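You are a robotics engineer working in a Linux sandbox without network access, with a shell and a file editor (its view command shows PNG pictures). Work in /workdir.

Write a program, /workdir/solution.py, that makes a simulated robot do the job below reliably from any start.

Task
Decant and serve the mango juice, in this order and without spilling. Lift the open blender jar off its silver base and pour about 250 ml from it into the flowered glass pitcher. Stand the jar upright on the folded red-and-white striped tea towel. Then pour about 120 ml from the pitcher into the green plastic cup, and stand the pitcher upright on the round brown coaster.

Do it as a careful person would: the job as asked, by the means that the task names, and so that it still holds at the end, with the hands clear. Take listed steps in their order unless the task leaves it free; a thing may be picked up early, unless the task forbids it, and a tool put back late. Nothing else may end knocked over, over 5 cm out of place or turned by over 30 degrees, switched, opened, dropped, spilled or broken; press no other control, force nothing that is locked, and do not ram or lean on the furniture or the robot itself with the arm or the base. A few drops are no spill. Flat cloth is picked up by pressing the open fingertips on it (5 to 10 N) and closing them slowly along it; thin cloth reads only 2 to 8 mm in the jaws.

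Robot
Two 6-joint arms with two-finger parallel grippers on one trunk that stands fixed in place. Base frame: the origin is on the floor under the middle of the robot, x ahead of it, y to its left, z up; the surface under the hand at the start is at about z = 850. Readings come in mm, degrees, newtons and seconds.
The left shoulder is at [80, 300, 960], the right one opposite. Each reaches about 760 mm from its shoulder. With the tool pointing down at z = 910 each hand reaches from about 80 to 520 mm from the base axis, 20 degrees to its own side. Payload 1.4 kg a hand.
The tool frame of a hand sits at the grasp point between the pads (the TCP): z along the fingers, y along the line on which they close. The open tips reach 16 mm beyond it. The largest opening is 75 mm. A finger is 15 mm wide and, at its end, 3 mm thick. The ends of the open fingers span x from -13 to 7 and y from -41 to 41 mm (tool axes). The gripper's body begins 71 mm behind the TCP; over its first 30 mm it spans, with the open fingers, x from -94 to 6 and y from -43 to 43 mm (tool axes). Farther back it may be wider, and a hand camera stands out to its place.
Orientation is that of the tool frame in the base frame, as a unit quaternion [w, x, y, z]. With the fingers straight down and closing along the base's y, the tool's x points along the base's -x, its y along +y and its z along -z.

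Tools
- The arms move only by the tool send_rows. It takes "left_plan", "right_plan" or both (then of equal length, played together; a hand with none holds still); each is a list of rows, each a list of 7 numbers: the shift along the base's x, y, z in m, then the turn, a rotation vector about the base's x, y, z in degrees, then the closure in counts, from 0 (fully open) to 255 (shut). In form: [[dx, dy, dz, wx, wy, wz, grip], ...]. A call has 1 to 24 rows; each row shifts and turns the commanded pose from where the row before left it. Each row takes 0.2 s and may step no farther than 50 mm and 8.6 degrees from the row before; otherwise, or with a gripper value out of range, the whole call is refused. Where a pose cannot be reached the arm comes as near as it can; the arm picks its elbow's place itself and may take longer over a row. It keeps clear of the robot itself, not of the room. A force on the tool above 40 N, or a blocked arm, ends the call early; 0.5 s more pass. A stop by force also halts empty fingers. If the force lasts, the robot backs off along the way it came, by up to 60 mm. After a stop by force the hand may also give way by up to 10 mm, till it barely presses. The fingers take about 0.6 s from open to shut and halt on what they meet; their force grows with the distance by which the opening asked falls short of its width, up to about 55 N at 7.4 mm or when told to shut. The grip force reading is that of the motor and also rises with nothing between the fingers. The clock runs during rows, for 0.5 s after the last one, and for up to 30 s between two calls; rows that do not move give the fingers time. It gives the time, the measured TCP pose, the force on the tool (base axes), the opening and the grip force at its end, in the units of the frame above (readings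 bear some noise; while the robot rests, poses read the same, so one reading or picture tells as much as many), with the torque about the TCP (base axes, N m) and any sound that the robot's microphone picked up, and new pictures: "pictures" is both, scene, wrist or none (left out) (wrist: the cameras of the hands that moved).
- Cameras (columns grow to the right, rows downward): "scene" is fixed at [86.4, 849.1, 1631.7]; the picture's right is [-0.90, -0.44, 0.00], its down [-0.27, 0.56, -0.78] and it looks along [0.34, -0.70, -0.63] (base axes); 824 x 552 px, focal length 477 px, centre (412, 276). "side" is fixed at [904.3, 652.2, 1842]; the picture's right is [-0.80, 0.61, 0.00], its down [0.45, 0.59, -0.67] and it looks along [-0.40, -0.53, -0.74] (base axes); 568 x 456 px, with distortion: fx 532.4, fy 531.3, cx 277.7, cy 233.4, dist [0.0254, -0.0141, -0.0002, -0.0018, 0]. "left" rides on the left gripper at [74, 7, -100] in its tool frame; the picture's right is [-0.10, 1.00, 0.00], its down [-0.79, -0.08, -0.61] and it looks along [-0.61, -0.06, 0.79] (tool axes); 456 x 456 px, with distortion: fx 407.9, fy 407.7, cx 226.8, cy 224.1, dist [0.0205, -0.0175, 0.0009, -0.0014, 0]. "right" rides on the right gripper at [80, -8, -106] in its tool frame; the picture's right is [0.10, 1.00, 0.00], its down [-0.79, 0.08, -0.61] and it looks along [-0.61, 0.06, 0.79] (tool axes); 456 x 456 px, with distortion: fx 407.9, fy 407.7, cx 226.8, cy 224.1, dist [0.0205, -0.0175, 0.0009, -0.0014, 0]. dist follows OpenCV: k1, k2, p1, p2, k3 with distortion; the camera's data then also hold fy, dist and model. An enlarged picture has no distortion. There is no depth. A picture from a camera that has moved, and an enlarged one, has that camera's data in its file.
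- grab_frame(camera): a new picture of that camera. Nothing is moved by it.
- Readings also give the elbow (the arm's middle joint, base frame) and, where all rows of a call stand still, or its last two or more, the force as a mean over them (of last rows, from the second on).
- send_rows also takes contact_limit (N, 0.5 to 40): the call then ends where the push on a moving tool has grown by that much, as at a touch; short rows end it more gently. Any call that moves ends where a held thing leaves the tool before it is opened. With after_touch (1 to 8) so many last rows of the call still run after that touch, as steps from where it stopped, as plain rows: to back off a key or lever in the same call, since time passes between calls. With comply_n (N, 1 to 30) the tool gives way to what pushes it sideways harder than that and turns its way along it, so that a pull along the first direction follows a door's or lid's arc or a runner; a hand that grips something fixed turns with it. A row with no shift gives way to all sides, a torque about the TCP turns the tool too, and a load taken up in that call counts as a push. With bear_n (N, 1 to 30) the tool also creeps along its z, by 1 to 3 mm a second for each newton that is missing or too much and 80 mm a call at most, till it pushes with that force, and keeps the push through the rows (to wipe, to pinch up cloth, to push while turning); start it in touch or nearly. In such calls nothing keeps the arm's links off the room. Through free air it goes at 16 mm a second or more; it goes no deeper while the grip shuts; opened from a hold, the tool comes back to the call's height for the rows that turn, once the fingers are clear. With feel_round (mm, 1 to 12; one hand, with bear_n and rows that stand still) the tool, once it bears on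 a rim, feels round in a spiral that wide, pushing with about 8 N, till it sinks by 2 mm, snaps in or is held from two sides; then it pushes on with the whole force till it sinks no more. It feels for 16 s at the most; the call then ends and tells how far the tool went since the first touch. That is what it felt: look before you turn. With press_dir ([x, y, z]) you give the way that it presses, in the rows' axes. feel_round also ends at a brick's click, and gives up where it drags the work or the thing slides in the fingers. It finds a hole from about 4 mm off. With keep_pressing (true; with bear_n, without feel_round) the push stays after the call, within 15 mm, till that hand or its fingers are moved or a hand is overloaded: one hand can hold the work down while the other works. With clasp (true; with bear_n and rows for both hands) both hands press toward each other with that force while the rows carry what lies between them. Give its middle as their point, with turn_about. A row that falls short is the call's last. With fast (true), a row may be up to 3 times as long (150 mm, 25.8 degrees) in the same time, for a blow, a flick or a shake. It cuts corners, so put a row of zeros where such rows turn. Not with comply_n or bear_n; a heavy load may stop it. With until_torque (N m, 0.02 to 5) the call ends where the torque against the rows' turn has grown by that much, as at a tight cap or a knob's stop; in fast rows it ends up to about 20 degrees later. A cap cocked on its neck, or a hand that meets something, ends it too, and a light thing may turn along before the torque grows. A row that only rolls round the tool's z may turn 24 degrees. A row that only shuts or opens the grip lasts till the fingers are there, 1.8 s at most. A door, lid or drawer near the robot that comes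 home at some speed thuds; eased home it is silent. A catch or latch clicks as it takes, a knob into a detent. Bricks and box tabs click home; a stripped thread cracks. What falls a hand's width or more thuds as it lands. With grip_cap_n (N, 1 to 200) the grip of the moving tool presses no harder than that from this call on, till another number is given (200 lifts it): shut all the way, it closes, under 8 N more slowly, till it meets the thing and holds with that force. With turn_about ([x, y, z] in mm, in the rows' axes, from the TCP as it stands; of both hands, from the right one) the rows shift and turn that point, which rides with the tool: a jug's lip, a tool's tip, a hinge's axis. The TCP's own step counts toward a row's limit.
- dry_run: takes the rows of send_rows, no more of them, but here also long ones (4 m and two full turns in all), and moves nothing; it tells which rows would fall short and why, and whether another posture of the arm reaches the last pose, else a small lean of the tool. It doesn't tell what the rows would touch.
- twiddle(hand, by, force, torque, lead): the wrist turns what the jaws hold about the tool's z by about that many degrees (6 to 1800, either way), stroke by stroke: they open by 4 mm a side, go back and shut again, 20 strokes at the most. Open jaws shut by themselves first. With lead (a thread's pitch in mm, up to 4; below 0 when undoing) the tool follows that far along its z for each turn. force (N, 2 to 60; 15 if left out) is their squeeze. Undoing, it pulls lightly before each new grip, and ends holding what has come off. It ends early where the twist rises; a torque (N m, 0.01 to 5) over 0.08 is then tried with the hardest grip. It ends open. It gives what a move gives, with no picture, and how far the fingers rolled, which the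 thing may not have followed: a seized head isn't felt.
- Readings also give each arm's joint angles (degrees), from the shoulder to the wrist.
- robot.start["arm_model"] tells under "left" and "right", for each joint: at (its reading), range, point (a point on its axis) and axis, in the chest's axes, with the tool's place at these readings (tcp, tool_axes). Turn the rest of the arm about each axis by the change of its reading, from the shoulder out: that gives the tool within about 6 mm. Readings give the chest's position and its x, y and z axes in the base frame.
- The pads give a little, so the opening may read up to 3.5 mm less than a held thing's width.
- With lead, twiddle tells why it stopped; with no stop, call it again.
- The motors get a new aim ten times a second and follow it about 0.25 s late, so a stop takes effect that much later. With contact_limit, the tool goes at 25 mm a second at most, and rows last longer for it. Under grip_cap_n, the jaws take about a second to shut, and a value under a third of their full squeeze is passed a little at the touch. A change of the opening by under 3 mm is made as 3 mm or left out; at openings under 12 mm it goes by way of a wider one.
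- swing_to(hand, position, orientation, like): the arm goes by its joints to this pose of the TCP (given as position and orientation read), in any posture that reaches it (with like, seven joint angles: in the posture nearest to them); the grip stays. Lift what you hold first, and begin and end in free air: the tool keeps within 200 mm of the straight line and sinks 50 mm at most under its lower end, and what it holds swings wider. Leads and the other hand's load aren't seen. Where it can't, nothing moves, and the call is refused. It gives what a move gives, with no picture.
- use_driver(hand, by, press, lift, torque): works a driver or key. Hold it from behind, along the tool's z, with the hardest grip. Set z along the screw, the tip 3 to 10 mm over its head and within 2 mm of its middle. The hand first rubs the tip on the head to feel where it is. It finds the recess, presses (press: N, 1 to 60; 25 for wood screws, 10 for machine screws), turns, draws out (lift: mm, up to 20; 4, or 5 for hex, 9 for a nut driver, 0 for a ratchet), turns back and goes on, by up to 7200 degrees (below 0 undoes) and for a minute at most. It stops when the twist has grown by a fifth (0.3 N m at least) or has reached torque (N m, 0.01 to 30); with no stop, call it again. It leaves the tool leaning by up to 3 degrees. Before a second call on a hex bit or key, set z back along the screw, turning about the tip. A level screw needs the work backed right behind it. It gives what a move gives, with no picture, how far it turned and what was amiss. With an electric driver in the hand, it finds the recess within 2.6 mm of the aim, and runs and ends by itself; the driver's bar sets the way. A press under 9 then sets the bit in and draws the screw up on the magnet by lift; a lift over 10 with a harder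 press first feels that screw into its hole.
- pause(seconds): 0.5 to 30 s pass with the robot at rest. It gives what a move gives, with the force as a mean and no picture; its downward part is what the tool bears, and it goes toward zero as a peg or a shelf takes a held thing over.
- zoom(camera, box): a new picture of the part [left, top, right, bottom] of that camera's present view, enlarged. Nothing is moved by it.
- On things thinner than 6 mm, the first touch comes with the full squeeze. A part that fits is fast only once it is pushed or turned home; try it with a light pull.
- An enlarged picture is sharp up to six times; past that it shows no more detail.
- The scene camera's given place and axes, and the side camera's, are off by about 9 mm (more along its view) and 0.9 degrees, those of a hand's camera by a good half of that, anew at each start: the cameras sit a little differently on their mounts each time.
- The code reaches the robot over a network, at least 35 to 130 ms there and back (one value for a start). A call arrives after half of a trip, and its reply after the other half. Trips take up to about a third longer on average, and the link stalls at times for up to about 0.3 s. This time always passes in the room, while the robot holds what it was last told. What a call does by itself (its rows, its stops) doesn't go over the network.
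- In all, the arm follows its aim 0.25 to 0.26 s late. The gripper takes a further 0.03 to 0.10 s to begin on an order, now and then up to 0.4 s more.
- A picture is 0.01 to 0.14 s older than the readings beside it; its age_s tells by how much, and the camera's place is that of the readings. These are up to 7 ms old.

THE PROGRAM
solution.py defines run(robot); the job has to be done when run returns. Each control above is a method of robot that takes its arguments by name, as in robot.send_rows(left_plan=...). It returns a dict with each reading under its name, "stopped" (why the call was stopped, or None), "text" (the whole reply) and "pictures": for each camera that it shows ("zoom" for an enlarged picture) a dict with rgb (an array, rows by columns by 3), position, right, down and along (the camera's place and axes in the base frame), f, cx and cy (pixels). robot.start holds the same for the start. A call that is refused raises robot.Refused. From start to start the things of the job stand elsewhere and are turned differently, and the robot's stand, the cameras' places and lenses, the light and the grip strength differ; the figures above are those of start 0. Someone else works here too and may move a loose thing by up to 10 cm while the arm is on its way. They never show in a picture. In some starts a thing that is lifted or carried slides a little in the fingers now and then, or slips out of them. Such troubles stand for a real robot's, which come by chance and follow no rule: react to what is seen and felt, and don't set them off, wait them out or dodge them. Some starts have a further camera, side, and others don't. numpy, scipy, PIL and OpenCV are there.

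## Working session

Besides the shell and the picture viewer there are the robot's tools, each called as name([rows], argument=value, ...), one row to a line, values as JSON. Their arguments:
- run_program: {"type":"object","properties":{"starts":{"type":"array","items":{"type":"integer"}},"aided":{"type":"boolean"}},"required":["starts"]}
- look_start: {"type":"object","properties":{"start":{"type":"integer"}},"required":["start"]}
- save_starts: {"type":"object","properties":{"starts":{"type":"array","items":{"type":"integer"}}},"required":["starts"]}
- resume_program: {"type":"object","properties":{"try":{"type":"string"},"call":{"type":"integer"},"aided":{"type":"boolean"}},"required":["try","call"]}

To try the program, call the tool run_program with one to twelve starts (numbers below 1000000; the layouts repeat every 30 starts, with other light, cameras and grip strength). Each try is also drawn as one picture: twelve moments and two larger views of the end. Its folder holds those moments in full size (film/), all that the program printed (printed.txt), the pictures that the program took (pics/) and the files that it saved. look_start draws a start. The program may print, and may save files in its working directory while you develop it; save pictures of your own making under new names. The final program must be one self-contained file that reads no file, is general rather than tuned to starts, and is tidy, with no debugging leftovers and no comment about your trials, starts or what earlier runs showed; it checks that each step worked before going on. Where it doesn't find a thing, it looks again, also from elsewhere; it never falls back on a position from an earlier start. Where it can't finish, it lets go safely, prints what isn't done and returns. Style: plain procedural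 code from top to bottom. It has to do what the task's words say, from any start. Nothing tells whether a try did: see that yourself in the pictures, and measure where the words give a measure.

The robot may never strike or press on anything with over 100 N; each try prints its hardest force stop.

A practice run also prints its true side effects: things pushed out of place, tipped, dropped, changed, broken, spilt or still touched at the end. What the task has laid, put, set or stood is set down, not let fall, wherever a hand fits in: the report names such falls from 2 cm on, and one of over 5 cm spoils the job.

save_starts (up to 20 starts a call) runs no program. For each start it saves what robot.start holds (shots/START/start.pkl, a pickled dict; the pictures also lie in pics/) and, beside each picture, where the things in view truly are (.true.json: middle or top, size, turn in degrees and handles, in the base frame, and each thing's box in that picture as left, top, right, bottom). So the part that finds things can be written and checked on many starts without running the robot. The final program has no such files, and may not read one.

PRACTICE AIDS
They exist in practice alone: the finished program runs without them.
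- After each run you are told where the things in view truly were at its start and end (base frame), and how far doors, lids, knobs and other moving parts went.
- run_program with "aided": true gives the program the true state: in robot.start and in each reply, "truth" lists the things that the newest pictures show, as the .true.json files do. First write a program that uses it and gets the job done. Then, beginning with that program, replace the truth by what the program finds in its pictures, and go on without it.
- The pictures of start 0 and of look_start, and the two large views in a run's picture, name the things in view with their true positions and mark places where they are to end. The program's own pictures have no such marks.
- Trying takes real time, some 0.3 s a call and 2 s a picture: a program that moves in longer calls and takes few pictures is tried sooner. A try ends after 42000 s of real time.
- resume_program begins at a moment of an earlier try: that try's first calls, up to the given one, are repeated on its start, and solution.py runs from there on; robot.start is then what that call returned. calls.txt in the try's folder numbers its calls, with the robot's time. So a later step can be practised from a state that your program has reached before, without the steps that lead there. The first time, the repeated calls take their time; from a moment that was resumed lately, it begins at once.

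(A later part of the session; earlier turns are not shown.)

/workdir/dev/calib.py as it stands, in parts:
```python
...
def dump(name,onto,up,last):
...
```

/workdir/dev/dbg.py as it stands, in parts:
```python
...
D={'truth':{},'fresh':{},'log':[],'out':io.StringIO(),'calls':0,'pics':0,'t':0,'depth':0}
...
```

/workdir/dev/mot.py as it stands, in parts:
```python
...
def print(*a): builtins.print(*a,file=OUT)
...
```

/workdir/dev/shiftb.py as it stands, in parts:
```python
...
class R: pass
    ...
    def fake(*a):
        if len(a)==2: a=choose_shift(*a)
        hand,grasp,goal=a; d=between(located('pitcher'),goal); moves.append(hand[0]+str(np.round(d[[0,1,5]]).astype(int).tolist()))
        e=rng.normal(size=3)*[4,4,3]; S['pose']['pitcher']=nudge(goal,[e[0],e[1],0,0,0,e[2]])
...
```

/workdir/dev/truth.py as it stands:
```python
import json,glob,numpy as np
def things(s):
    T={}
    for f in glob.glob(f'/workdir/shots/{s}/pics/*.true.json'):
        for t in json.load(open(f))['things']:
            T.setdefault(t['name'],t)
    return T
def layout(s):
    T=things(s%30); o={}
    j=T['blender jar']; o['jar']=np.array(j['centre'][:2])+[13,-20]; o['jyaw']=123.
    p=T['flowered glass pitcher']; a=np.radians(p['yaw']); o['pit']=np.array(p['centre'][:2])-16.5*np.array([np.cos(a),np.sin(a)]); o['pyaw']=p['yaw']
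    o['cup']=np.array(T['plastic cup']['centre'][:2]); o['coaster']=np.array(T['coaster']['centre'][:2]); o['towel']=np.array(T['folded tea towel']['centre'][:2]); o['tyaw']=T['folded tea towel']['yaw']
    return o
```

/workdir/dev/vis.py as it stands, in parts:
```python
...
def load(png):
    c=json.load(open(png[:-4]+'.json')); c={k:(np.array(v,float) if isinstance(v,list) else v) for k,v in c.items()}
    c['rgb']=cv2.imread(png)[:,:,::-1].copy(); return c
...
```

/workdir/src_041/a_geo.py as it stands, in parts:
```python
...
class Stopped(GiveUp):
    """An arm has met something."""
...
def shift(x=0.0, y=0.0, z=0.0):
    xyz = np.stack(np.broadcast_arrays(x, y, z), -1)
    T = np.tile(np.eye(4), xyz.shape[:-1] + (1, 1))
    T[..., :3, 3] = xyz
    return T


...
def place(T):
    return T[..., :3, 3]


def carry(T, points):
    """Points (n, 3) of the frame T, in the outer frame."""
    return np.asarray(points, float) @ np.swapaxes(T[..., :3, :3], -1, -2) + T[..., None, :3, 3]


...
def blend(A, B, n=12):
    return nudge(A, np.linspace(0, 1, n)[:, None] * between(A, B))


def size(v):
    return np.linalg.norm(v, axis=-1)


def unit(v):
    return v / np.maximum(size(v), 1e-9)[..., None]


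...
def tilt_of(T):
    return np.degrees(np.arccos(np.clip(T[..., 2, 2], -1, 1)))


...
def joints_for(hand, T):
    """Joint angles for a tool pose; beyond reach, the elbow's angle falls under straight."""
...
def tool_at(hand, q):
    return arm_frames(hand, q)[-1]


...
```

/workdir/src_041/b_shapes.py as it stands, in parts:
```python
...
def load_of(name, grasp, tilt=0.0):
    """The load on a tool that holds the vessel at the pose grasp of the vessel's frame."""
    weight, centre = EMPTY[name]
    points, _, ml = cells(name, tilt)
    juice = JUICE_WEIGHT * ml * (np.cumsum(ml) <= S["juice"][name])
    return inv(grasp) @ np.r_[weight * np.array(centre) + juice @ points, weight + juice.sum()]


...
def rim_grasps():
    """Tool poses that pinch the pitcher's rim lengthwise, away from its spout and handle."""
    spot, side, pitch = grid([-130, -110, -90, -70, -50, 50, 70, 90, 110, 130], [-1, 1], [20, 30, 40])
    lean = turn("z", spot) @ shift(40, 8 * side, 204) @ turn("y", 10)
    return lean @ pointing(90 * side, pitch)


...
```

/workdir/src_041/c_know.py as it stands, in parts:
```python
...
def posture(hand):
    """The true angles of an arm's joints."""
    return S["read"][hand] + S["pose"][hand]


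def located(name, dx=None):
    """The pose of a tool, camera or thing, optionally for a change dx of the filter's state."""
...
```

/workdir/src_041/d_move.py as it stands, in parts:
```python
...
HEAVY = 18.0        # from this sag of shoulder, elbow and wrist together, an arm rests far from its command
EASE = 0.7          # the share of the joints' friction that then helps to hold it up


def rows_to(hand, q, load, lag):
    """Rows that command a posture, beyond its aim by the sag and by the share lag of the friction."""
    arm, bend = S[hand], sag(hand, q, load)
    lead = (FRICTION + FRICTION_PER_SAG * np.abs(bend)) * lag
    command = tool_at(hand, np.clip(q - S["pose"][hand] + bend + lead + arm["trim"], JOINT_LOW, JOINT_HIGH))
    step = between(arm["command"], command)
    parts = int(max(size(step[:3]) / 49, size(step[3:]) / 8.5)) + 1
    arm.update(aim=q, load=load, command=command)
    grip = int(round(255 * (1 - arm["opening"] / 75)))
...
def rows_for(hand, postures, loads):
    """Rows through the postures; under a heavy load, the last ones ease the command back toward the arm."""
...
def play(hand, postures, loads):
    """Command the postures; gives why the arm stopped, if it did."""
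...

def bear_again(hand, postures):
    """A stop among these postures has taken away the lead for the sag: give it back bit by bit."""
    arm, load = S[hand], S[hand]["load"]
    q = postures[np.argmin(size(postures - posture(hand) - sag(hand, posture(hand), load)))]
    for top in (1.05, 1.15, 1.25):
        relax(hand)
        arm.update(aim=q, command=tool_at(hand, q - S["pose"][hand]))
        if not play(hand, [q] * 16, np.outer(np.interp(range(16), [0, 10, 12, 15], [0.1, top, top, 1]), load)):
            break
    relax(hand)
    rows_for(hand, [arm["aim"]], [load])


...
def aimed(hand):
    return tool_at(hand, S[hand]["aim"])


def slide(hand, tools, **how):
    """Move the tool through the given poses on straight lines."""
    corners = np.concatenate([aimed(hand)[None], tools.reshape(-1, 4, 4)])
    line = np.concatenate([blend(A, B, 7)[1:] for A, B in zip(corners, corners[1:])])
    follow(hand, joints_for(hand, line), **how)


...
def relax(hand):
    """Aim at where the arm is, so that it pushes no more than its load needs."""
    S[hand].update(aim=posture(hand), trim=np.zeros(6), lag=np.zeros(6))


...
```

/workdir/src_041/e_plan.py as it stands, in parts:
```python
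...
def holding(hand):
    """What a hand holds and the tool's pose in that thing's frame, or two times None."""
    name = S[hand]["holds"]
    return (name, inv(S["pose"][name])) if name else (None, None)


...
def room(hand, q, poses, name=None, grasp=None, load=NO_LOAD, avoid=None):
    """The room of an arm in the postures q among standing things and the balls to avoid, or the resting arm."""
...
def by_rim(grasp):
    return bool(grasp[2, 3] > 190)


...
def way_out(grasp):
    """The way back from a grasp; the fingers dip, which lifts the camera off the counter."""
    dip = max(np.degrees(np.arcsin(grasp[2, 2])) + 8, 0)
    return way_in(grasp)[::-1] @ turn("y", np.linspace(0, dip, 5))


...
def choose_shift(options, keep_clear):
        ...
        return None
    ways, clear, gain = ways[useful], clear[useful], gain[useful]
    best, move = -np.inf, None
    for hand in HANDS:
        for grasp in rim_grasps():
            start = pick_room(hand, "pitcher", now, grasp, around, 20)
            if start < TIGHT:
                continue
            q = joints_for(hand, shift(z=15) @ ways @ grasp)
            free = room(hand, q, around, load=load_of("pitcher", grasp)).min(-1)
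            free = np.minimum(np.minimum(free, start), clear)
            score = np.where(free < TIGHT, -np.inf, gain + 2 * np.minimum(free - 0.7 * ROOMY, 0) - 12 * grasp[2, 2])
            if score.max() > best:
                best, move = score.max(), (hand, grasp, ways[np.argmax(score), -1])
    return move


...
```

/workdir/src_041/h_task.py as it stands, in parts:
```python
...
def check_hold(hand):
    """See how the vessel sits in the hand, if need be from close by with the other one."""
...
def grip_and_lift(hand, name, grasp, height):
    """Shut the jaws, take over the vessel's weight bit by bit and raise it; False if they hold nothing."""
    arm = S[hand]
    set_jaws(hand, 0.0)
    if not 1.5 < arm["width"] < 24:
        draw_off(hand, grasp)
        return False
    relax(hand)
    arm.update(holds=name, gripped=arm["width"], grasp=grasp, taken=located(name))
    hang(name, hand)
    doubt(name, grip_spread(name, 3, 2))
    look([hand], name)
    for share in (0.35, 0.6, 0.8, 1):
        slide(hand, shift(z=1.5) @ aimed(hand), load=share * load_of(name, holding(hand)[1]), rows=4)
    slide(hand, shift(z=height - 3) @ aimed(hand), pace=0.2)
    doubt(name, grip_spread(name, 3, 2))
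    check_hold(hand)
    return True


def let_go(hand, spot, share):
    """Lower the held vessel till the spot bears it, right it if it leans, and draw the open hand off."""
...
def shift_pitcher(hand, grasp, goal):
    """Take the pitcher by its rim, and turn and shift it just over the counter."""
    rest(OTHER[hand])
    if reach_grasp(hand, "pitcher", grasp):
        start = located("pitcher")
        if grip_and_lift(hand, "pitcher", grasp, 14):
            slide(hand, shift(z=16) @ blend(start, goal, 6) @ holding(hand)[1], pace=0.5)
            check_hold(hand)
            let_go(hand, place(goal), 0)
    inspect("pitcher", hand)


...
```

```bash
cd /workdir && export OMP_NUM_THREADS=1; ls -d runs/*/ | while read d; do ls $d/log.00 >/dev/null 2>&1 && echo -n "$(basename $d) "; done; echo; cat dev/fake.py; cat > dev/elbow.py <<'PY'
import sys,glob,pickle,collections
for f in sorted(glob.glob('/workdir/src/[a-e]_*.py')): exec(compile(open(f).read(),f,'exec'))
rows=[]
for d in sorted(glob.glob('/workdir/runs/0[3-4]*')):
    fs=sorted(glob.glob(d+'/log.0*'))
    if not fs: continue
    try: L=pickle.loads(b''.join(open(f,'rb').read() for f in fs))['log']
    except Exception as x: continue
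    mins={}
    for e in L:
        if e['m']!='send_rows': continue
        h='left' if 'left_plan' in e['kw'] else 'right'; r=e['reply']; a=e['arms'][h]; q=np.delete(r[h+'_joint angles'],2)
        aim=a['aim']-e['off'][h]; err=place(tool_at(h,aim))-r[h+'_position']
        ph=next((s for s in ('let_go','grip_and_lift','reach_grasp','shift_pitcher','tip','pour','stand','raise_clear','move_to_look') if s in e['stack']),'other')
        if 'move_to_look' in e['stack']: ph='look'
        ph=('S:' if 'shift_pitcher' in e['stack'] else '')+ph
        rows.append((d[-12:],ph,q[2],size(np.array(r[h+'_force'])),a['load'][3],bool(r['stopped']),size(err),err[2]))
        if q[2]<36: mins[ph]=min(mins.get(ph,99),round(q[2]))
    print(d[-12:],mins)
pickle.dump(rows,open('/tmp/elbow.pkl','wb'))
A=np.array([r[2:] for r in rows],float)
for lo,hi in ((0,22),(22,26),(26,30),(30,34),(34,38),(38,45),(45,60),(60,200)):
    for ld in (0,1):
        m=(A[:,0]>=lo)&(A[:,0]<hi)&((A[:,2]>1)==ld)
        if m.any(): print(lo,hi,'load' if ld else 'free',m.sum(),'F90 %.0f max %.0f'%(np.percentile(A[m,1],90),A[m,1].max()),'stops',int(A[m,3].sum()),'err50 %.0f 95 %.0f max %.0f'%(np.median(A[m,4]),np.percentile(A[m,4],95),A[m,4].max()))
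PY
timeout 500 python dev/elbow.py
```

```text
038_start47 038_start49 038_start51 038_start54 039_start39 039_start42 039_start49 039_start55 039_start56 039_start58 043_start79 048_start103 048_start108 
"kinematic stand-in for the robot, to shake out the planning"
import sys,pickle,json,glob,os; sys.path.insert(0,'/workdir/dev')
for f in sorted(glob.glob('/workdir/src/[a-h]_*.py')): exec(compile(open(f).read(),f,'exec'))
from truth import things
class Fake:
    class Refused(Exception): pass
    def __init__(s,k):
        s.start=pickle.load(open(f'/workdir/shots/{k}/start.pkl','rb')); s.T=things(k); s.t=0; D['T']=s.T
    def reply(s):
        r={'stopped':None,'time_s':s.t}
        for h in HANDS:
            T=tool_at(h,S[h]['aim']); q=Rotation.from_matrix(T[:3,:3]).as_quat()
            r.update({h+'_position':place(T),h+'_orientation':[q[3],*q[:3]],h+'_gripper_width':max(S[h]['opening'],12),h+'_grip_force':50,h+'_joint angles':np.insert(S[h]['aim'],2,0)})
        return r
    def send_rows(s,**k):
        rows=k.get('left_plan') or k['right_plan']; s.t+=.2*len(rows)+.5
        return s.reply()
    def pause(s,seconds): s.t+=seconds; return s.reply()
    def zoom(s,camera,box): return dict(pictures={'zoom':dict(rgb=np.zeros((4,4,3),np.uint8))})
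def check_fingers(h): pass
def recognised(n,v): return True
def fit_to(*a): return dict(score=0,points=0)
def juice_in(n,v):
    if n=='cup' and 'LO' not in D['v']:
        D['v']+=' LO'
        for c,l in S['lens'].items():
            if c!=S['parent']['pitcher']: D['v']+=f" {c[:2]}{level_in(dict(l,camera=c,widths={h:S[h]['width'] for h in HANDS}),n)[2]:.0f}"
    return [(S['juice'][n],8)] if n!='cup' or os.environ.get('CUP','1')=='1' else []
def true(n): return pose_of_truth(n,D['T'][NAMES[n]])
def candidates(n,v,a,z):
    if n=='glass': return [(20,np.r_[place(true('jar'))[:2]+d,850]) for d in [(-155,-330),(-165,-450),(-150,-570),(-140,-700)]]
    return [(50,place(true(n)))]
def find_handle(n,v): S['pose'][n]=true(n); return True
exec(open('/workdir/dev/dbg.py').read()); D['replay']=True
@wrap
def w_send(f,h,P,L):
    n,g=holding(h); st=[x.name for x in traceback.extract_stack() if x.name in globals() and x.name[:2]!='w_']
    A=standing('towel','coaster','blender' if n=='jar' else '')
    if 'blender' not in S['found']: A={m:true(m) for m in('jar','pitcher','cup')}
    fr=room(h,np.array(P),A,n,g,NO_LOAD,other_arm(h)).min()
    if fr<0 and not {'reach_grasp','grip_and_lift','let_go'}&set(st): D['v']+=f"\n   tight {h} {fr:.1f} {joint_room(h,P).min():.1f} { {k:round(float(gap(*moving_balls(h,np.array(P),n,g),{k:T}).min())) for k,T in A.items()} } arm {ball_gap(*moving_balls(h,np.array(P),n,g),*other_arm(h)).min():.0f} {room(h,np.array(P),A,n,g,NO_LOAD,other_arm(h)).round()} {st[-6:-1]}"
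    if np.abs(np.diff(np.vstack([S[h]['aim'],P]),axis=0)).max()>15: D['v']+=f"\n   jump {h} {st[-6:-1]}"
    f(h,P,L)
@wrap
def w_move_to_look(f,h,P,e,d,b,avoid=None):
    r=f(h,P,e,d,b,avoid); C=located(h+' camera'); ray=P.mean(0)-place(C)
    if avoid or not r: D['v']+=f" | {h[0]} {r and ''}v{in_sight(h,C,P,b).mean():.2f} el{np.degrees(np.arcsin(-unit(ray)[2])):.0f} d{size(ray):.0f}"
    return r
@wrap
def w_route(f,h,g):
    try: return f(h,g)
    except GiveUp:
        n,gr=holding(h); Q=np.stack([S[h]['aim'],g]); D['v']+=f"\n  route fail {h} {room(h,Q,standing(),n,gr,NO_LOAD,other_arm(h)).round(1)} {headroom(h,Q).round(1)} {place(located(h)).round()} {place(tool_at(h,g)).round()} {[x.name for x in traceback.extract_stack() if x.name in globals() and x.name[:2]!='w_'][-4:]}"; raise
@wrap
def w_check_hold(f,h):
    sw=os.environ.get('SWING'); st=[x.name for x in traceback.extract_stack()]
    if sw:
        name,where,tipped,turned=sw.split(','); tipped,turned=float(tipped),float(turned)
        if S[h]['holds']==name and where in st and 'SW' not in D['v'] and not by_rim(S[h]['grasp']):
            D['v']+=' SW'; g=S[h]['grasp']
            S['pose'][name]=shift(7*min(abs(turned)/30,1),0,-DEPTH[name])@turn('y',tipped)@turn('x',turned*np.sign(g[1,2]))@shift(z=DEPTH[name])@inv(g)
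    return f(h)
@wrap
def w_let_go(f,h,spot,share):
    n=S[h]['holds']; t=tilt_of(located(n)); f(h,spot,share)
    if share: D['v']+=f" [down {n} share {share:.2f} tilt {t:.0f} off {size(place(located(n))-spot):.0f}]"
def job(k):
    D.update(v='',log=[],out=io.StringIO(),calls=0,pics=0); run(Fake(k)); o=D['out'].getvalue().splitlines()
    print(k,D['v'],[l.split(']')[1].strip() for l in o if '<' in l] or '','shift',sum('> shift' in l for l in o),o[-1].split('{')[0],flush=True)
if __name__=='__main__':
    from multiprocessing import Pool
    with Pool(2) as p: p.map(job,list(map(int,sys.argv[1:])),1)
/038_start47 {'S:reach_grasp': 32, 'S:shift_pitcher': 20, 'S:let_go': 20, 'pour': 30}
/038_start49 {}
/038_start51 {}
/038_start54 {'look': 35}
/039_start39 {}
/039_start42 {}
/039_start49 {}
/039_start55 {'look': 35}
/039_start56 {'S:let_go': 36, 'grip_and_lift': 31}
/039_start58 {}
/043_start79 {}
048_start103 {'S:shift_pitcher': 22, 'S:let_go': 22, 'grip_and_lift': 26, 'pour': 23, 'tip': 23, 'other': 34}
048_start108 {'S:shift_pitcher': 21, 'S:let_go': 16, 'grip_and_lift': 27, 'stand': 35}
0 22 free 2 F90 7 max 8 stops 0 err50 11 95 11 max 11
0 22 load 6 F90 8 max 8 stops 0 err50 4 95 12 max 15
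22 26 free 1 F90 2 max 2 stops 0 err50 11 95 11 max 11
22 26 load 7 F90 15 max 16 stops 2 err50 21 95 40 max 42
26 30 free 2 F90 7 max 8 stops 0 err50 3 95 4 max 4
26 30 load 13 F90 17 max 22 stops 3 err50 11 95 50 max 50
30 34 free 9 F90 10 max 13 stops 0 err50 2 95 4 max 5
30 34 load 11 F90 16 max 19 stops 0 err50 6 95 49 max 49
34 38 free 10 F90 10 max 15 stops 0 err50 4 95 7 max 8
34 38 load 11 F90 18 max 22 stops 0 err50 3 95 7 max 8
38 45 free 49 F90 10 max 15 stops 0 err50 3 95 11 max 11
38 45 load 28 F90 18 max 25 stops 0 err50 4 95 14 max 15
45 60 free 193 F90 10 max 16 stops 0 err50 3 95 8 max 16
45 60 load 74 F90 17 max 22 stops 0 err50 4 95 11 max 31
60 200 free 986 F90 7 max 14 stops 0 err50 2 95 6 max 408
60 200 load 779 F90 13 max 21 stops 2 err50 3 95 10 max 158
```

```bash
cd /workdir && for f in runs/*/out.txt; do if grep -q SHIFT $f; then echo "== $f"; awk '/SHIFT/{on=1} /> inspect pitcher/{on=0} on' $f | grep -E "SHIFT|held" | sed -E 's/ +/ /g; s/see pitcher held.*(tilt [0-9.]+ w)/\1/' | cut -c1-130; fi; done 2>/dev/null | tail -n 90
```

```text
== runs/043_start79/out.txt
[52 t87] SHIFT left grasp [-20. -36. 204.] from [535. 170. 850.] 19 to [495. 110. 850.] 19
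[87 t135] tilt 0.2 w6.6 slid [0, -1, 1] ERR lip [-12, -19, -1] tilt -0.9
[95 t144] tilt 2.1 w6.6 slid [-1, 1, 9] ERR lip [-2, -5, 2] tilt +0.1
[99 t148] tilt 0.8 w6.6 slid [-2, 2, 9] ERR lip [-2, -3, 1] tilt -0.2
== runs/048_start103/out.txt
[56 t89] SHIFT right grasp [ -6. -40. 204.] from [600. -88. 850.] 1 to [600. -88. 850.] 61
[87 t136] tilt 0.3 w9.2 slid [0, -1, 1] ERR lip [-6, -21, -3] tilt -2.9
[95 t144] tilt 3.2 w9.0 slid [0, -3, 7] ERR lip [-1, -8, -2] tilt -0.8
[101 t156] tilt 0.2 w8.8 slid [-1, -3, 7] ERR lip [-1, -3, -1] tilt -0.8
== runs/048_start108/out.txt
[57 t100] SHIFT left grasp [ 32. -25. 204.] from [597. 30. 850.] -96 to [557. 0. 850.] -51
[88 t146] tilt 0.1 w8.1 slid [0, -2, 1] ERR lip [-20, -2, 1] tilt -0.9
[96 t155] tilt 3.8 w7.5 slid [-2, -3, 7] ERR lip [-1, -1, 0] tilt -0.2
[101 t165] tilt 0.2 w7.5 slid [-3, 0, 12] ERR lip [5, -2, 0] tilt +0.2
[112 t185] SHIFT left grasp [ -6. -40. 204.] from [555. 1. 850.] -57 to [555. 1. 850.] -42
[145 t217] tilt 2.0 w7.2 slid [2, 0, 1] ERR lip [-8, -9, -3] tilt -0.2
[153 t225] tilt 2.3 w6.9 slid [0, 1, 13] ERR lip [7, -1, -1] tilt +0.3
[157 t230] tilt 2.2 w6.6 slid [0, 1, 14] ERR lip [6, 0, 0] tilt +0.1
```

```bash
cd /workdir && for f in runs/0[1-3]*/out.txt; do if grep -q "> shift_pitcher" $f; then echo "== $f"; awk '/> shift_pitcher/{on=1} /> inspect pitcher/{on=0} on' $f | grep -E "reach_grasp|held" | sed -E 's/ +/ /g; s/see pitcher held.*(tilt [0-9.]+ w)/\1/' | cut -c1-110; fi; done 2>/dev/null | tail -n 60; export OMP_NUM_THREADS=1; python - <<'PY'
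import glob
for f in sorted(glob.glob('/workdir/src/[a-e]_*.py')): exec(compile(open(f).read(),f,'exec'))
for g in rim_grasps():
    if abs(g[2,2]+0.5)<0.1: print(place(g).round(), g[:3,2].round(2), round(np.degrees(np.arctan2(g[1,3],g[0,3]))))
PY
```

```text
[150 t199] tilt 1.2 w6.5 slid [-1, -2, 8]
== runs/028_start39/out.txt
[57 t89] > reach_grasp left pitcher
[90 t145] tilt 0.3 w8.8 slid [0, -1, 1]
[98 t154] tilt 3.9 w7.9 slid [-3, 0, 13]
[102 t159] tilt 1.1 w7.9 slid [-3, 1, 13]
== runs/028_start41/out.txt
[54 t95] > reach_grasp right pitcher
[83 t141] tilt 0.8 w11.1 slid [0, -2, 1]
[91 t149] tilt 4.3 w9.8 slid [-1, -6, 2]
[96 t157] tilt 1.7 w9.6 slid [-1, -6, 5]
== runs/028_start44/out.txt
[53 t84] > reach_grasp right pitcher
[83 t132] tilt 0.3 w6.7 slid [0, -2, 2]
[91 t140] tilt 1.1 w6.5 slid [-3, 3, 11]
[96 t150] tilt 2.2 w6.5 slid [-3, 2, 13]
== runs/037_start47/out.txt
[57 t99] > reach_grasp right pitcher
[92 t155] tilt 0.9 w11.2 slid [1, 0, 0]
[100 t164] tilt 5.0 w9.6 slid [0, -8, -2]
[105 t173] tilt 0.3 w9.6 slid [0, -8, 0]
[115 t188] > reach_grasp right pitcher
[152 t227] tilt 0.6 w12.0 slid [0, -1, 0]
[160 t236] tilt 5.6 w10.4 slid [-2, -8, 3]
[164 t242] tilt 4.1 w9.6 slid [-5, -11, 9]
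== runs/037_start49/out.txt
[54 t92] > reach_grasp left pitcher
[88 t143] tilt 0.4 w6.8 slid [0, -1, 2]
[96 t151] tilt 3.3 w6.5 slid [-2, 1, 10]
[100 t156] tilt 1.1 w6.5 slid [-3, 2, 9]
== runs/038_start47/out.txt
[55 t96] > reach_grasp right pitcher
[92 t154] tilt 0.1 w8.8 slid [0, -1, 1] ERR lip [2, -27, 0] tilt -0.8
[100 t163] tilt 6.1 w8.0 slid [-4, -4, 15] ERR lip [5, -9, -3] tilt -0.1
[105 t173] tilt 0.5 w8.0 slid [-4, -3, 17] ERR lip [11, 1, 9] tilt +0.5
== runs/038_start49/out.txt
[54 t93] > reach_grasp left pitcher
[89 t144] tilt 0.4 w6.5 slid [0, -1, 2] ERR lip [-9, -14, -2] tilt -1.5
[97 t152] tilt 2.1 w6.2 slid [0, 0, 6] ERR lip [-3, 4, 3] tilt -0.5
[101 t156] tilt 0.7 w6.2 slid [-1, 0, 7] ERR lip [-2, 0, 2] tilt -0.1
== runs/039_start39/out.txt
[57 t97] > reach_grasp left pitcher
[97 t164] tilt 0.3 w7.7 slid [0, -1, 1] ERR lip [-14, -18, 1] tilt +0.3
[105 t172] tilt 4.5 w7.0 slid [-3, 0, 13] ERR lip [-1, -4, -2] tilt +0.3
[109 t178] tilt 0.7 w6.8 slid [-4, 0, 14] ERR lip [-2, -2, -2] tilt -0.3
== runs/039_start49/out.txt
[54 t93] > reach_grasp left pitcher
[83 t140] tilt 0.4 w6.6 slid [0, -1, 1] ERR lip [-11, -14, -1] tilt -0.7
[91 t148] tilt 3.4 w6.2 slid [-2, 1, 9] ERR lip [-2, -2, 2] tilt +0.4
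[95 t153] tilt 0.4 w6.2 slid [-2, 1, 9] ERR lip [-1, -2, 4] tilt -0.6
== runs/039_start56/out.txt
[56 t104] > reach_grasp right pitcher
[91 t160] tilt 0.2 w7.7 slid [1, -1, 2] ERR lip [-1, -30, -3] tilt -2.9
[99 t169] tilt 3.2 w7.5 slid [-1, -1, 8] ERR lip [5, -12, 3] tilt -0.8
[103 t176] tilt 0.9 w7.4 slid [-1, 0, 11] ERR lip [6, -3, 4] tilt +0.0
== runs/039_start58/out.txt
[54 t89] > reach_grasp left pitcher
[92 t150] tilt 0.5 w6.6 slid [-1, -1, 1] ERR lip [-7, -7, 1] tilt -0.3
[100 t159] tilt 2.8 w6.3 slid [-2, 1, 9] ERR lip [4, -1, -1] tilt -0.2
[104 t165] tilt 1.3 w6.3 slid [-2, 1, 9] ERR lip [4, 1, 0] tilt +0.3
[-32. -25. 204.] [-0.61  0.62 -0.49] -141
[-20. -36. 204.] [ 0.72 -0.49 -0.49] -119
[-21. -35. 204.] [-0.78  0.38 -0.49] -121
[ -6. -40. 204.] [ 0.84 -0.21 -0.49] -99
[ -8. -40. 204.] [-0.87  0.09 -0.49] -101
[  8. -40. 204.] [ 0.87  0.09 -0.49] -79
[  6. -40. 204.] [-0.84 -0.21 -0.49] -81
[ 21. -35. 204.] [ 0.78  0.38 -0.49] -59
[ 20. -36. 204.] [-0.72 -0.49 -0.49] -61
[ 32. -25. 204.] [ 0.61  0.62 -0.49] -39
[ 32.  25. 204.] [ 0.61 -0.62 -0.49] 39
[ 20.  36. 204.] [-0.72  0.49 -0.49] 61
[ 21.  35. 204.] [ 0.78 -0.38 -0.49] 59
[  6.  40. 204.] [-0.84  0.21 -0.49] 81
[  8.  40. 204.] [ 0.87 -0.09 -0.49] 79
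[ -8.  40. 204.] [-0.87 -0.09 -0.49] 101
[ -6.  40. 204.] [ 0.84  0.21 -0.49] 99
[-21.  35. 204.] [-0.78 -0.38 -0.49] 121
[-20.  36. 204.] [ 0.72  0.49 -0.49] 119
[-32.  25. 204.] [-0.61 -0.62 -0.49] 141
```

```bash
cd /workdir && export OMP_NUM_THREADS=1; python - <<'PY'
p='dev/fake.py'; s=open(p).read()
s=s.replace("""    f(h,P,L)
@wrap
def w_move_to_look""","""    ph=next((x for x in ('move_to_look','draw_off','let_go','grip_and_lift','reach_grasp','approach','shift_pitcher','tilt_to','pour','stand','raise_clear') if x in st),'other')
    ph=('S:' if 'shift_pitcher' in st else 'J:' if S['done']<2 else 'P:')+ph; e=(np.array(P)-S['pose'][h])[:,2].min()
    if e<40: D['el'][ph]=min(D['el'].get(ph,99),round(e))
    f(h,P,L)
@wrap
def w_move_to_look""")
s=s.replace("D.update(v='',","D.update(el={},v='',")
s=s.replace("print(k,D['v'],","print(k,D['v'] if not os.environ.get('EL') else ''.join(l for l in D['v'].split('|')[0:0])+' '.join(x for x in D['v'].splitlines()[1:] if x.strip())[:300],D['el'],")
open(p,'w').write(s)
PY
EL=1 timeout 570 python dev/fake.py $(seq 0 29) 2>&1 | grep -v "^The " | sort -n | cut -c1-260
```

```text
0  {'J:grip_and_lift': 39}  shift 1 [349 t348] cpu 10 real 11 pics 205 
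1  {'J:move_to_look': 37, 'J:reach_grasp': 38, 'P:move_to_look': 38, 'P:stand': 38}  shift 1 [352 t357] cpu 9 real 11 pics 204 
2  {'J:grip_and_lift': 39}  shift 0 [298 t302] cpu 8 real 10 pics 180 
3  {}  shift 0 [294 t309] cpu 9 real 15 pics 174 
4  {}  shift 0 [307 t315] cpu 8 real 11 pics 183 
5  {'J:grip_and_lift': 39}  shift 0 [302 t312] cpu 8 real 15 pics 179 
6  {}  shift 1 [346 t342] cpu 10 real 15 pics 204 
7  {'J:move_to_look': 37, 'J:other': 39, 'S:shift_pitcher': 36, 'S:let_go': 37, 'S:draw_off': 12, 'S:move_to_look': 16, 'J:grip_and_lift': 39, 'J:stand': 38}  shift 1 [345 t341] cpu 10 real 14 pics 204 
8  {'J:move_to_look': 37, 'J:other': 38, 'J:grip_and_lift': 36, 'J:approach': 38}  shift 1 [345 t329] cpu 9 real 12 pics 204 
9  {}  shift 1 [348 t349] cpu 9 real 11 pics 203 
10  {'J:move_to_look': 38, 'J:reach_grasp': 39, 'J:grip_and_lift': 39}  shift 0 [302 t312] cpu 8 real 10 pics 180 
11  {'J:move_to_look': 34, 'J:other': 35, 'S:shift_pitcher': 38, 'S:let_go': 39, 'S:draw_off': 18, 'S:move_to_look': 21, 'J:grip_and_lift': 39}  shift 1 [348 t354] cpu 10 real 16 pics 204 
12  {'J:grip_and_lift': 39}  shift 0 [301 t308] cpu 8 real 14 pics 180 
13  {'S:shift_pitcher': 37, 'S:let_go': 37, 'S:draw_off': 13, 'S:move_to_look': 15, 'J:move_to_look': 38, 'J:reach_grasp': 40, 'J:grip_and_lift': 30, 'J:approach': 32, 'J:stand': 39}  shift 1 [340 t346] cpu 10 real 14 pics 198 
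14  {}  shift 1 [349 t361] cpu 10 real 12 pics 204 
15  {'J:grip_and_lift': 36, 'J:approach': 39}  shift 0 [303 t308] cpu 8 real 14 pics 180 
16  {}  shift 1 [353 t340] cpu 10 real 15 pics 208 
17  {'S:reach_grasp': 39, 'S:draw_off': 39, 'S:move_to_look': 39, 'J:grip_and_lift': 39}  shift 1 [347 t360] cpu 9 real 13 pics 201 
18  {'S:draw_off': 39, 'S:move_to_look': 40, 'J:reach_grasp': 40, 'J:grip_and_lift': 30, 'J:approach': 32}  shift 1 [358 t363] cpu 10 real 12 pics 208 
19  {}  shift 1 [348 t335] cpu 9 real 11 pics 204 
20  {'J:move_to_look': 38, 'J:other': 39}  shift 1 [348 t336] cpu 9 real 10 pics 204 
21  {'J:grip_and_lift': 39}  shift 0 [298 t310] cpu 8 real 11 pics 177 
22  {'J:move_to_look': 40}  shift 0 [301 t312] cpu 9 real 17 pics 180 
23  {'J:grip_and_lift': 36, 'J:approach': 38}  shift 1 [336 t337] cpu 10 real 14 pics 196 
24  {'J:move_to_look': 39, 'J:grip_and_lift': 39}  shift 0 [304 t316] cpu 9 real 13 pics 179 
25  {}  shift 0 [304 t308] cpu 8 real 11 pics 183 
26  {'S:draw_off': 37, 'S:move_to_look': 37, 'J:grip_and_lift': 39, 'J:move_to_look': 36, 'J:stand': 37}  shift 1 [348 t347] cpu 10 real 14 pics 204 
27  {}  shift 0 [303 t305] cpu 8 real 14 pics 183 
28  {'J:grip_and_lift': 39}  shift 1 [354 t355] cpu 11 real 20 pics 206 
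29  {}  shift 1 [351 t347] cpu 11 real 18 pics 208 
```

```bash
cd /workdir && export OMP_NUM_THREADS=1; python - <<'PY'
import pickle
R=pickle.load(open('/tmp/elbow.pkl','rb'))
for r in R:
    if r[6]>14 and '103' not in r[0]: print(r[0],r[1],'el %.0f F %.0f load %.1f stop %s err %.0f z %.0f'%r[2:])
PY
grep -n "Stopped\|Slipped\|class " src/*.py; sed -n 1,58p src/a_geo.py; cat dev/x_blk3.py | head -60
```

```text
/038_start47 S:let_go el 41 F 10 load 8.2 stop False err 15 z -14
/038_start47 reach_grasp el 68 F 10 load 0.0 stop False err 15 z 15
/038_start47 reach_grasp el 58 F 11 load 0.0 stop False err 15 z -14
/038_start47 pour el 45 F 10 load 10.9 stop False err 14 z -14
/038_start47 tip el 69 F 9 load 10.4 stop False err 20 z -19
/038_start49 tip el 93 F 5 load 10.2 stop False err 15 z -15
/038_start49 pour el 52 F 19 load 9.5 stop False err 16 z -15
/038_start54 pour el 98 F 13 load 10.8 stop False err 26 z -1
/038_start54 pour el 53 F 11 load 10.8 stop False err 15 z -14
/038_start54 stand el 153 F 2 load 0.0 stop False err 59 z 25
/038_start54 stand el 153 F 2 load 0.0 stop False err 408 z 343
/039_start55 grip_and_lift el 104 F 6 load 10.6 stop False err 21 z -21
/039_start55 other el 104 F 7 load 10.6 stop False err 22 z -21
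/039_start55 other el 87 F 8 load 10.6 stop False err 15 z -15
/039_start55 stand el 147 F 5 load 9.4 stop False err 18 z 18
/039_start55 stand el 147 F 2 load 9.4 stop False err 18 z 18
/039_start55 stand el 147 F 2 load 9.4 stop False err 18 z 18
/039_start55 stand el 147 F 1 load 9.4 stop False err 17 z 17
/039_start55 raise_clear el 135 F 11 load 2.8 stop False err 81 z 79
/039_start55 raise_clear el 125 F 14 load 2.8 stop False err 82 z 82
/039_start55 stand el 133 F 5 load 2.8 stop False err 76 z 75
/039_start55 stand el 142 F 1 load 2.8 stop False err 52 z 51
/039_start55 stand el 142 F 5 load 2.8 stop False err 41 z 39
/039_start55 stand el 142 F 7 load 2.8 stop False err 37 z 36
/039_start55 stand el 141 F 9 load 2.8 stop False err 27 z 27
/039_start55 stand el 141 F 3 load 2.8 stop False err 17 z 17
/039_start55 stand el 141 F 4 load 2.8 stop False err 18 z 18
/039_start55 stand el 142 F 6 load 2.8 stop False err 17 z 17
/039_start55 stand el 142 F 5 load 2.8 stop False err 17 z 17
/039_start55 let_go el 141 F 4 load 0.0 stop False err 15 z 15
/039_start55 let_go el 143 F 4 load 0.0 stop False err 47 z 46
/039_start55 let_go el 140 F 3 load 0.0 stop False err 43 z 43
/039_start55 stand el 92 F 3 load 0.0 stop False err 44 z 44
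/039_start55 stand el 78 F 2 load 0.0 stop False err 43 z 43
048_start108 S:let_go el 18 F 6 load 8.2 stop False err 15 z -14
048_start108 reach_grasp el 60 F 4 load 0.0 stop False err 16 z 16
048_start108 reach_grasp el 50 F 6 load 0.0 stop False err 16 z -15
048_start108 grip_and_lift el 27 F 22 load 10.3 stop False err 15 z 14
src/a_geo.py:22:class GiveUp(Exception):
src/a_geo.py:26:class Stopped(GiveUp):
src/a_geo.py:30:class Slipped(GiveUp):
src/d_move.py:68:        raise Slipped(f"the {arm['holds']} slipped out of the {hand} hand")
src/d_move.py:72:        raise Stopped(f"the {hand} arm was {stopped}")
src/h_task.py:247:        raise Stopped(f"the {name} does not come down on its place")
src/h_task.py:590:        except Slipped:
src/h_task.py:592:        except Stopped:
src/h_task.py:618:        print(f"Stopped: {why}. Not done: {'; '.join(STEPS[S['done']:])}.")
"""Decant juice from the blender jar into the pitcher, then serve a cup of it.

Lengths are in mm, angles in degrees, forces in N and volumes in ml.  Poses are 4 x 4
matrices; most functions take whole arrays of them.  A thing's frame has its origin under
the middle of its foot, z along its axis and x toward its handle.
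"""
import cv2
import numpy as np
from scipy.spatial import cKDTree
from scipy.spatial.transform import Rotation

JAR_POUR = 250.0
CUP_POUR = 120.0
COUNTER = 850.0
HANDS = {"left": 1.0, "right": -1.0}
OTHER = {"left": "right", "right": "left"}
UP = np.array([0.0, 0.0, 1.0])

S = {}      # what the program knows and has commanded; filled by run()


class GiveUp(Exception):
    """A step cannot be done safely."""


class Stopped(GiveUp):
    """An arm has met something."""


class Slipped(GiveUp):
    """A vessel has left the jaws."""


# ---------------------------------------------------------------- poses

def shift(x=0.0, y=0.0, z=0.0):
    xyz = np.stack(np.broadcast_arrays(x, y, z), -1)
    T = np.tile(np.eye(4), xyz.shape[:-1] + (1, 1))
    T[..., :3, 3] = xyz
    return T


def turn(axis, angle):
    a = np.radians(angle)
    i, j = ("xyz".index(axis) + 1) % 3, ("xyz".index(axis) + 2) % 3
    T = np.tile(np.eye(4), np.shape(a) + (1, 1))
    T[..., i, i] = T[..., j, j] = np.cos(a)
    T[..., j, i], T[..., i, j] = np.sin(a), -np.sin(a)
    return T


def inv(T):
    return np.linalg.inv(T)


def place(T):
    return T[..., :3, 3]


def tell(tag):
    a=S['left']; q=S['read']['left']; d=between(tool_at('left',q),a['command']); o=between(located('left'),aimed('left'))
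    print(tag,'err',(joints_for('left',a['command'])-q)[1:4],'%.0f %.1f'%(size(d[:3]),size(d[3:])),'sag',sag('left',a['aim'],a['load'])[1:4],'off',(posture('left')-a['aim'])[1:4],'%.0f'%size(o[:3]),D['calls'],flush=True)
def mv(tag,T,**k):
    try: (slide if T.shape[-1]==4 else follow)('left',T,**k); tell(tag)
    except Stopped as e: print(tag,'STOPPED',flush=True); tell('  after'); S['n']+=1
    if S['n']>4: raise SystemError
def experiment():
    global HEAVY,EASE
    S['n']=0
    T=located('jar'); goal=upright([540,280,1130],yaw_of(T))@holding('left')[1]
    try:
        mv('off',way_off_blender('left'))
        mv('home',goal)
        for heavy,ease in ((18,.8),(18,.3),(99,0)):
            HEAVY,EASE=heavy,ease; print('HEAVY',heavy,ease)
            for k in range(2):
                mv('p+',nudge(goal,[0,0,0,0,-5,0]),rows=5); mv('p-',goal,rows=5)
                q=joints_for('left',goal)
                mv('down',tool_at('left',q+[0,3,3,4,0,0])); mv('allup',goal)
            if heavy==18:
                for x in (630,720):
                    far=upright([x,200,1130],yaw_of(T))@holding('left')[1]
                    mv('far %d'%x,shift(z=-25)@far); mv('far up',far); mv('in',shift(-30,0,10)@far)
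                mv('home',goal)
    except SystemError: pass
```

```bash
cd /workdir && export OMP_NUM_THREADS=1; cat dev/ed.py; python - <<'PY'
def sub(p,old,new):
    s=open(p).read(); assert s.count(old)==1,(p,old,s.count(old)); open(p,'w').write(s.replace(old,new))
sub('src/b_shapes.py','shift(40, 8 * side, 204)','shift(40.5, side, 204)')
# moving
sub('src/d_move.py','''EASE = 0.7          # the share of the joints' friction that then helps to hold it up
''','''EASE = 0.7          # the share of the joints' friction that then helps to hold it up
BENT = 38.0         # with its elbow straighter than this, a loaded arm takes its own friction for a push
SUNK = 40.0         # so far under its aim, an arm is not where it is thought to be commanded


def drawn_in(hand, T):
    """The tool pose T, or one a little nearer to the shoulder that keeps the elbow bent."""
    inward = unit((ARM_ROOT * [1, HANDS[hand], 1] - carry(T, WRIST_IN_TOOL[None])[0]) * [1, 1, 0])
    tools = shift(*np.outer(inward, np.arange(16))) @ T
    return tools[np.argmax(np.minimum(joints_for(hand, tools)[:, 2] - S["pose"][hand][2], BENT))]
''')
sub('src/d_move.py','''def bear_again(hand, postures):
    """A stop among these postures has taken away the lead for the sag: give it back bit by bit."""
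    arm, load = S[hand], S[hand]["load"]
    q = postures[np.argmin(size(postures - posture(hand) - sag(hand, posture(hand), load)))]
    for top in (1.05, 1.15, 1.25):
        relax(hand)
        arm.update(aim=q, command=tool_at(hand, q - S["pose"][hand]))
        if not play(hand, [q] * 16, np.outer(np.interp(range(16), [0, 10, 12, 15], [0.1, top, top, 1]), load)):
            break
    relax(hand)
    rows_for(hand, [arm["aim"]], [load])
''','''def reckon_command(hand):
    """Tell what an arm is commanded from where it hangs with its load in free air."""
    relax(hand)
    rows_for(hand, [S[hand]["aim"]], [S[hand]["load"]])


def bear_again(hand, postures):
    """A stop among these postures has taken away the lead for the sag: give it back bit by bit."""
    name, held = holding(hand)
    load = load_of(name, held, tilt_of(located(name)))
    q = postures[np.argmin(size(postures - posture(hand) - sag(hand, posture(hand), load)))]
    for top in (1.05, 1.15, 1.25):
        relax(hand)
        q = joints_for(hand, drawn_in(hand, tool_at(hand, q)))
        S[hand].update(aim=q, command=tool_at(hand, q - S["pose"][hand]))
        if not play(hand, [q] * 16, np.outer(np.interp(range(16), [0, 10, 12, 15], [0.1, top, top, 1]), load)):
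            reckon_command(hand)
            return
''')
sub('src/d_move.py','''        raise Stopped(f"the {hand} arm was {stopped}")
''','''        raise Stopped(f"the {hand} arm was {stopped}")
    if arm["holds"] and -strayed(hand)[2] > SUNK:
        reckon_command(hand)
        raise Stopped(f"the {hand} arm has sunk under its way")
''')
sub('src/d_move.py','''    return tool_at(hand, S[hand]["aim"])
''','''    return tool_at(hand, S[hand]["aim"])


def strayed(hand):
    """How far the tool is from its aim."""
    return place(located(hand) - aimed(hand))
''')
# planning
sub('src/e_plan.py','''    """The way back from a grasp; the fingers dip, which lifts the camera off the counter."""
    dip = max(np.degrees(np.arcsin(grasp[2, 2])) + 8, 0)
''','''    """The way back from a grasp.  Dipped fingers lift the camera off the counter; raised ones spare reach."""
    dip = -12 if by_rim(grasp) else max(np.degrees(np.arcsin(grasp[2, 2])) + 8, 0)
''')
sub('src/e_plan.py','''            q = joints_for(hand, shift(z=15) @ ways @ grasp)
            free = room(hand, q, around, load=load_of("pitcher", grasp)).min(-1)
            free = np.minimum(np.minimum(free, start), clear)
''','''            q = joints_for(hand, shift(z=15) @ ways @ grasp)
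            free = np.minimum(room(hand, q, around, load=load_of("pitcher", grasp)).min(-1), start)
            leaving = room(hand, joints_for(hand, ways[:, -1] @ way_out(grasp)[-1]), around)
            free = np.min([free, leaving, clear], 0)
''')
# the task
sub('src/h_task.py','''        slide(hand, shift(z=1.5) @ aimed(hand), load=share * load_of(name, holding(hand)[1]), rows=4)
    slide(hand, shift(z=height - 3) @ aimed(hand), pace=0.2)
''','''        slide(hand, drawn_in(hand, shift(z=1.5) @ aimed(hand)), load=share * load_of(name, holding(hand)[1]), rows=4)
    slide(hand, drawn_in(hand, shift(z=height - 3) @ aimed(hand)), pace=0.2)
''')
sub('src/h_task.py','''            slide(hand, shift(z=16) @ blend(start, goal, 6) @ holding(hand)[1], pace=0.5)
            check_hold(hand)
            let_go(hand, place(goal), 0)
''','''            held = holding(hand)[1]
            tools = np.array([drawn_in(hand, T) for T in shift(z=16) @ blend(start, goal, 6) @ held])
            slide(hand, tools, pace=0.5)
            check_hold(hand)
            let_go(hand, place(tools[-1] @ inv(held)) - 16 * UP, 0)
''')
PY
grep -n "def holding" -A4 src/e_plan.py; sed -n '/^def tip/,/^def pour_once/p' src/h_task.py | head -5
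```

```text
def sub(path,*pairs):
    path='/workdir/'+path; s=open(path).read()
    for a,b in pairs:
        assert a in s,(path,a[:60]); s=s.replace(a,b)
    open(path,'w').write(s)
def cut(path,a,b,new):
    path='/workdir/'+path; s=open(path).read(); i=s.index(a); j=s.index(b,i) if b else len(s); open(path,'w').write(s[:i]+new+s[j:])
53:def holding(hand):
54-    """What a hand holds and the tool's pose in that thing's frame, or two times None."""
55-    name = S[hand]["holds"]
56-    return (name, inv(S["pose"][name])) if name else (None, None)
57-
def tip(hand, into, yaw, amount):
    """One tilt that should pour the amount, and back to where nothing runs; gives the tilt and readings at its top."""
    name, juice, mouth, width = S[hand]["holds"], S["juice"], top_of(into), S[hand]["width"]
    brink = tilt_keeping(name, juice[name] - amount)
    tilt = min(brink + S["late"], POUR_PATH[name][-1, 0])
```

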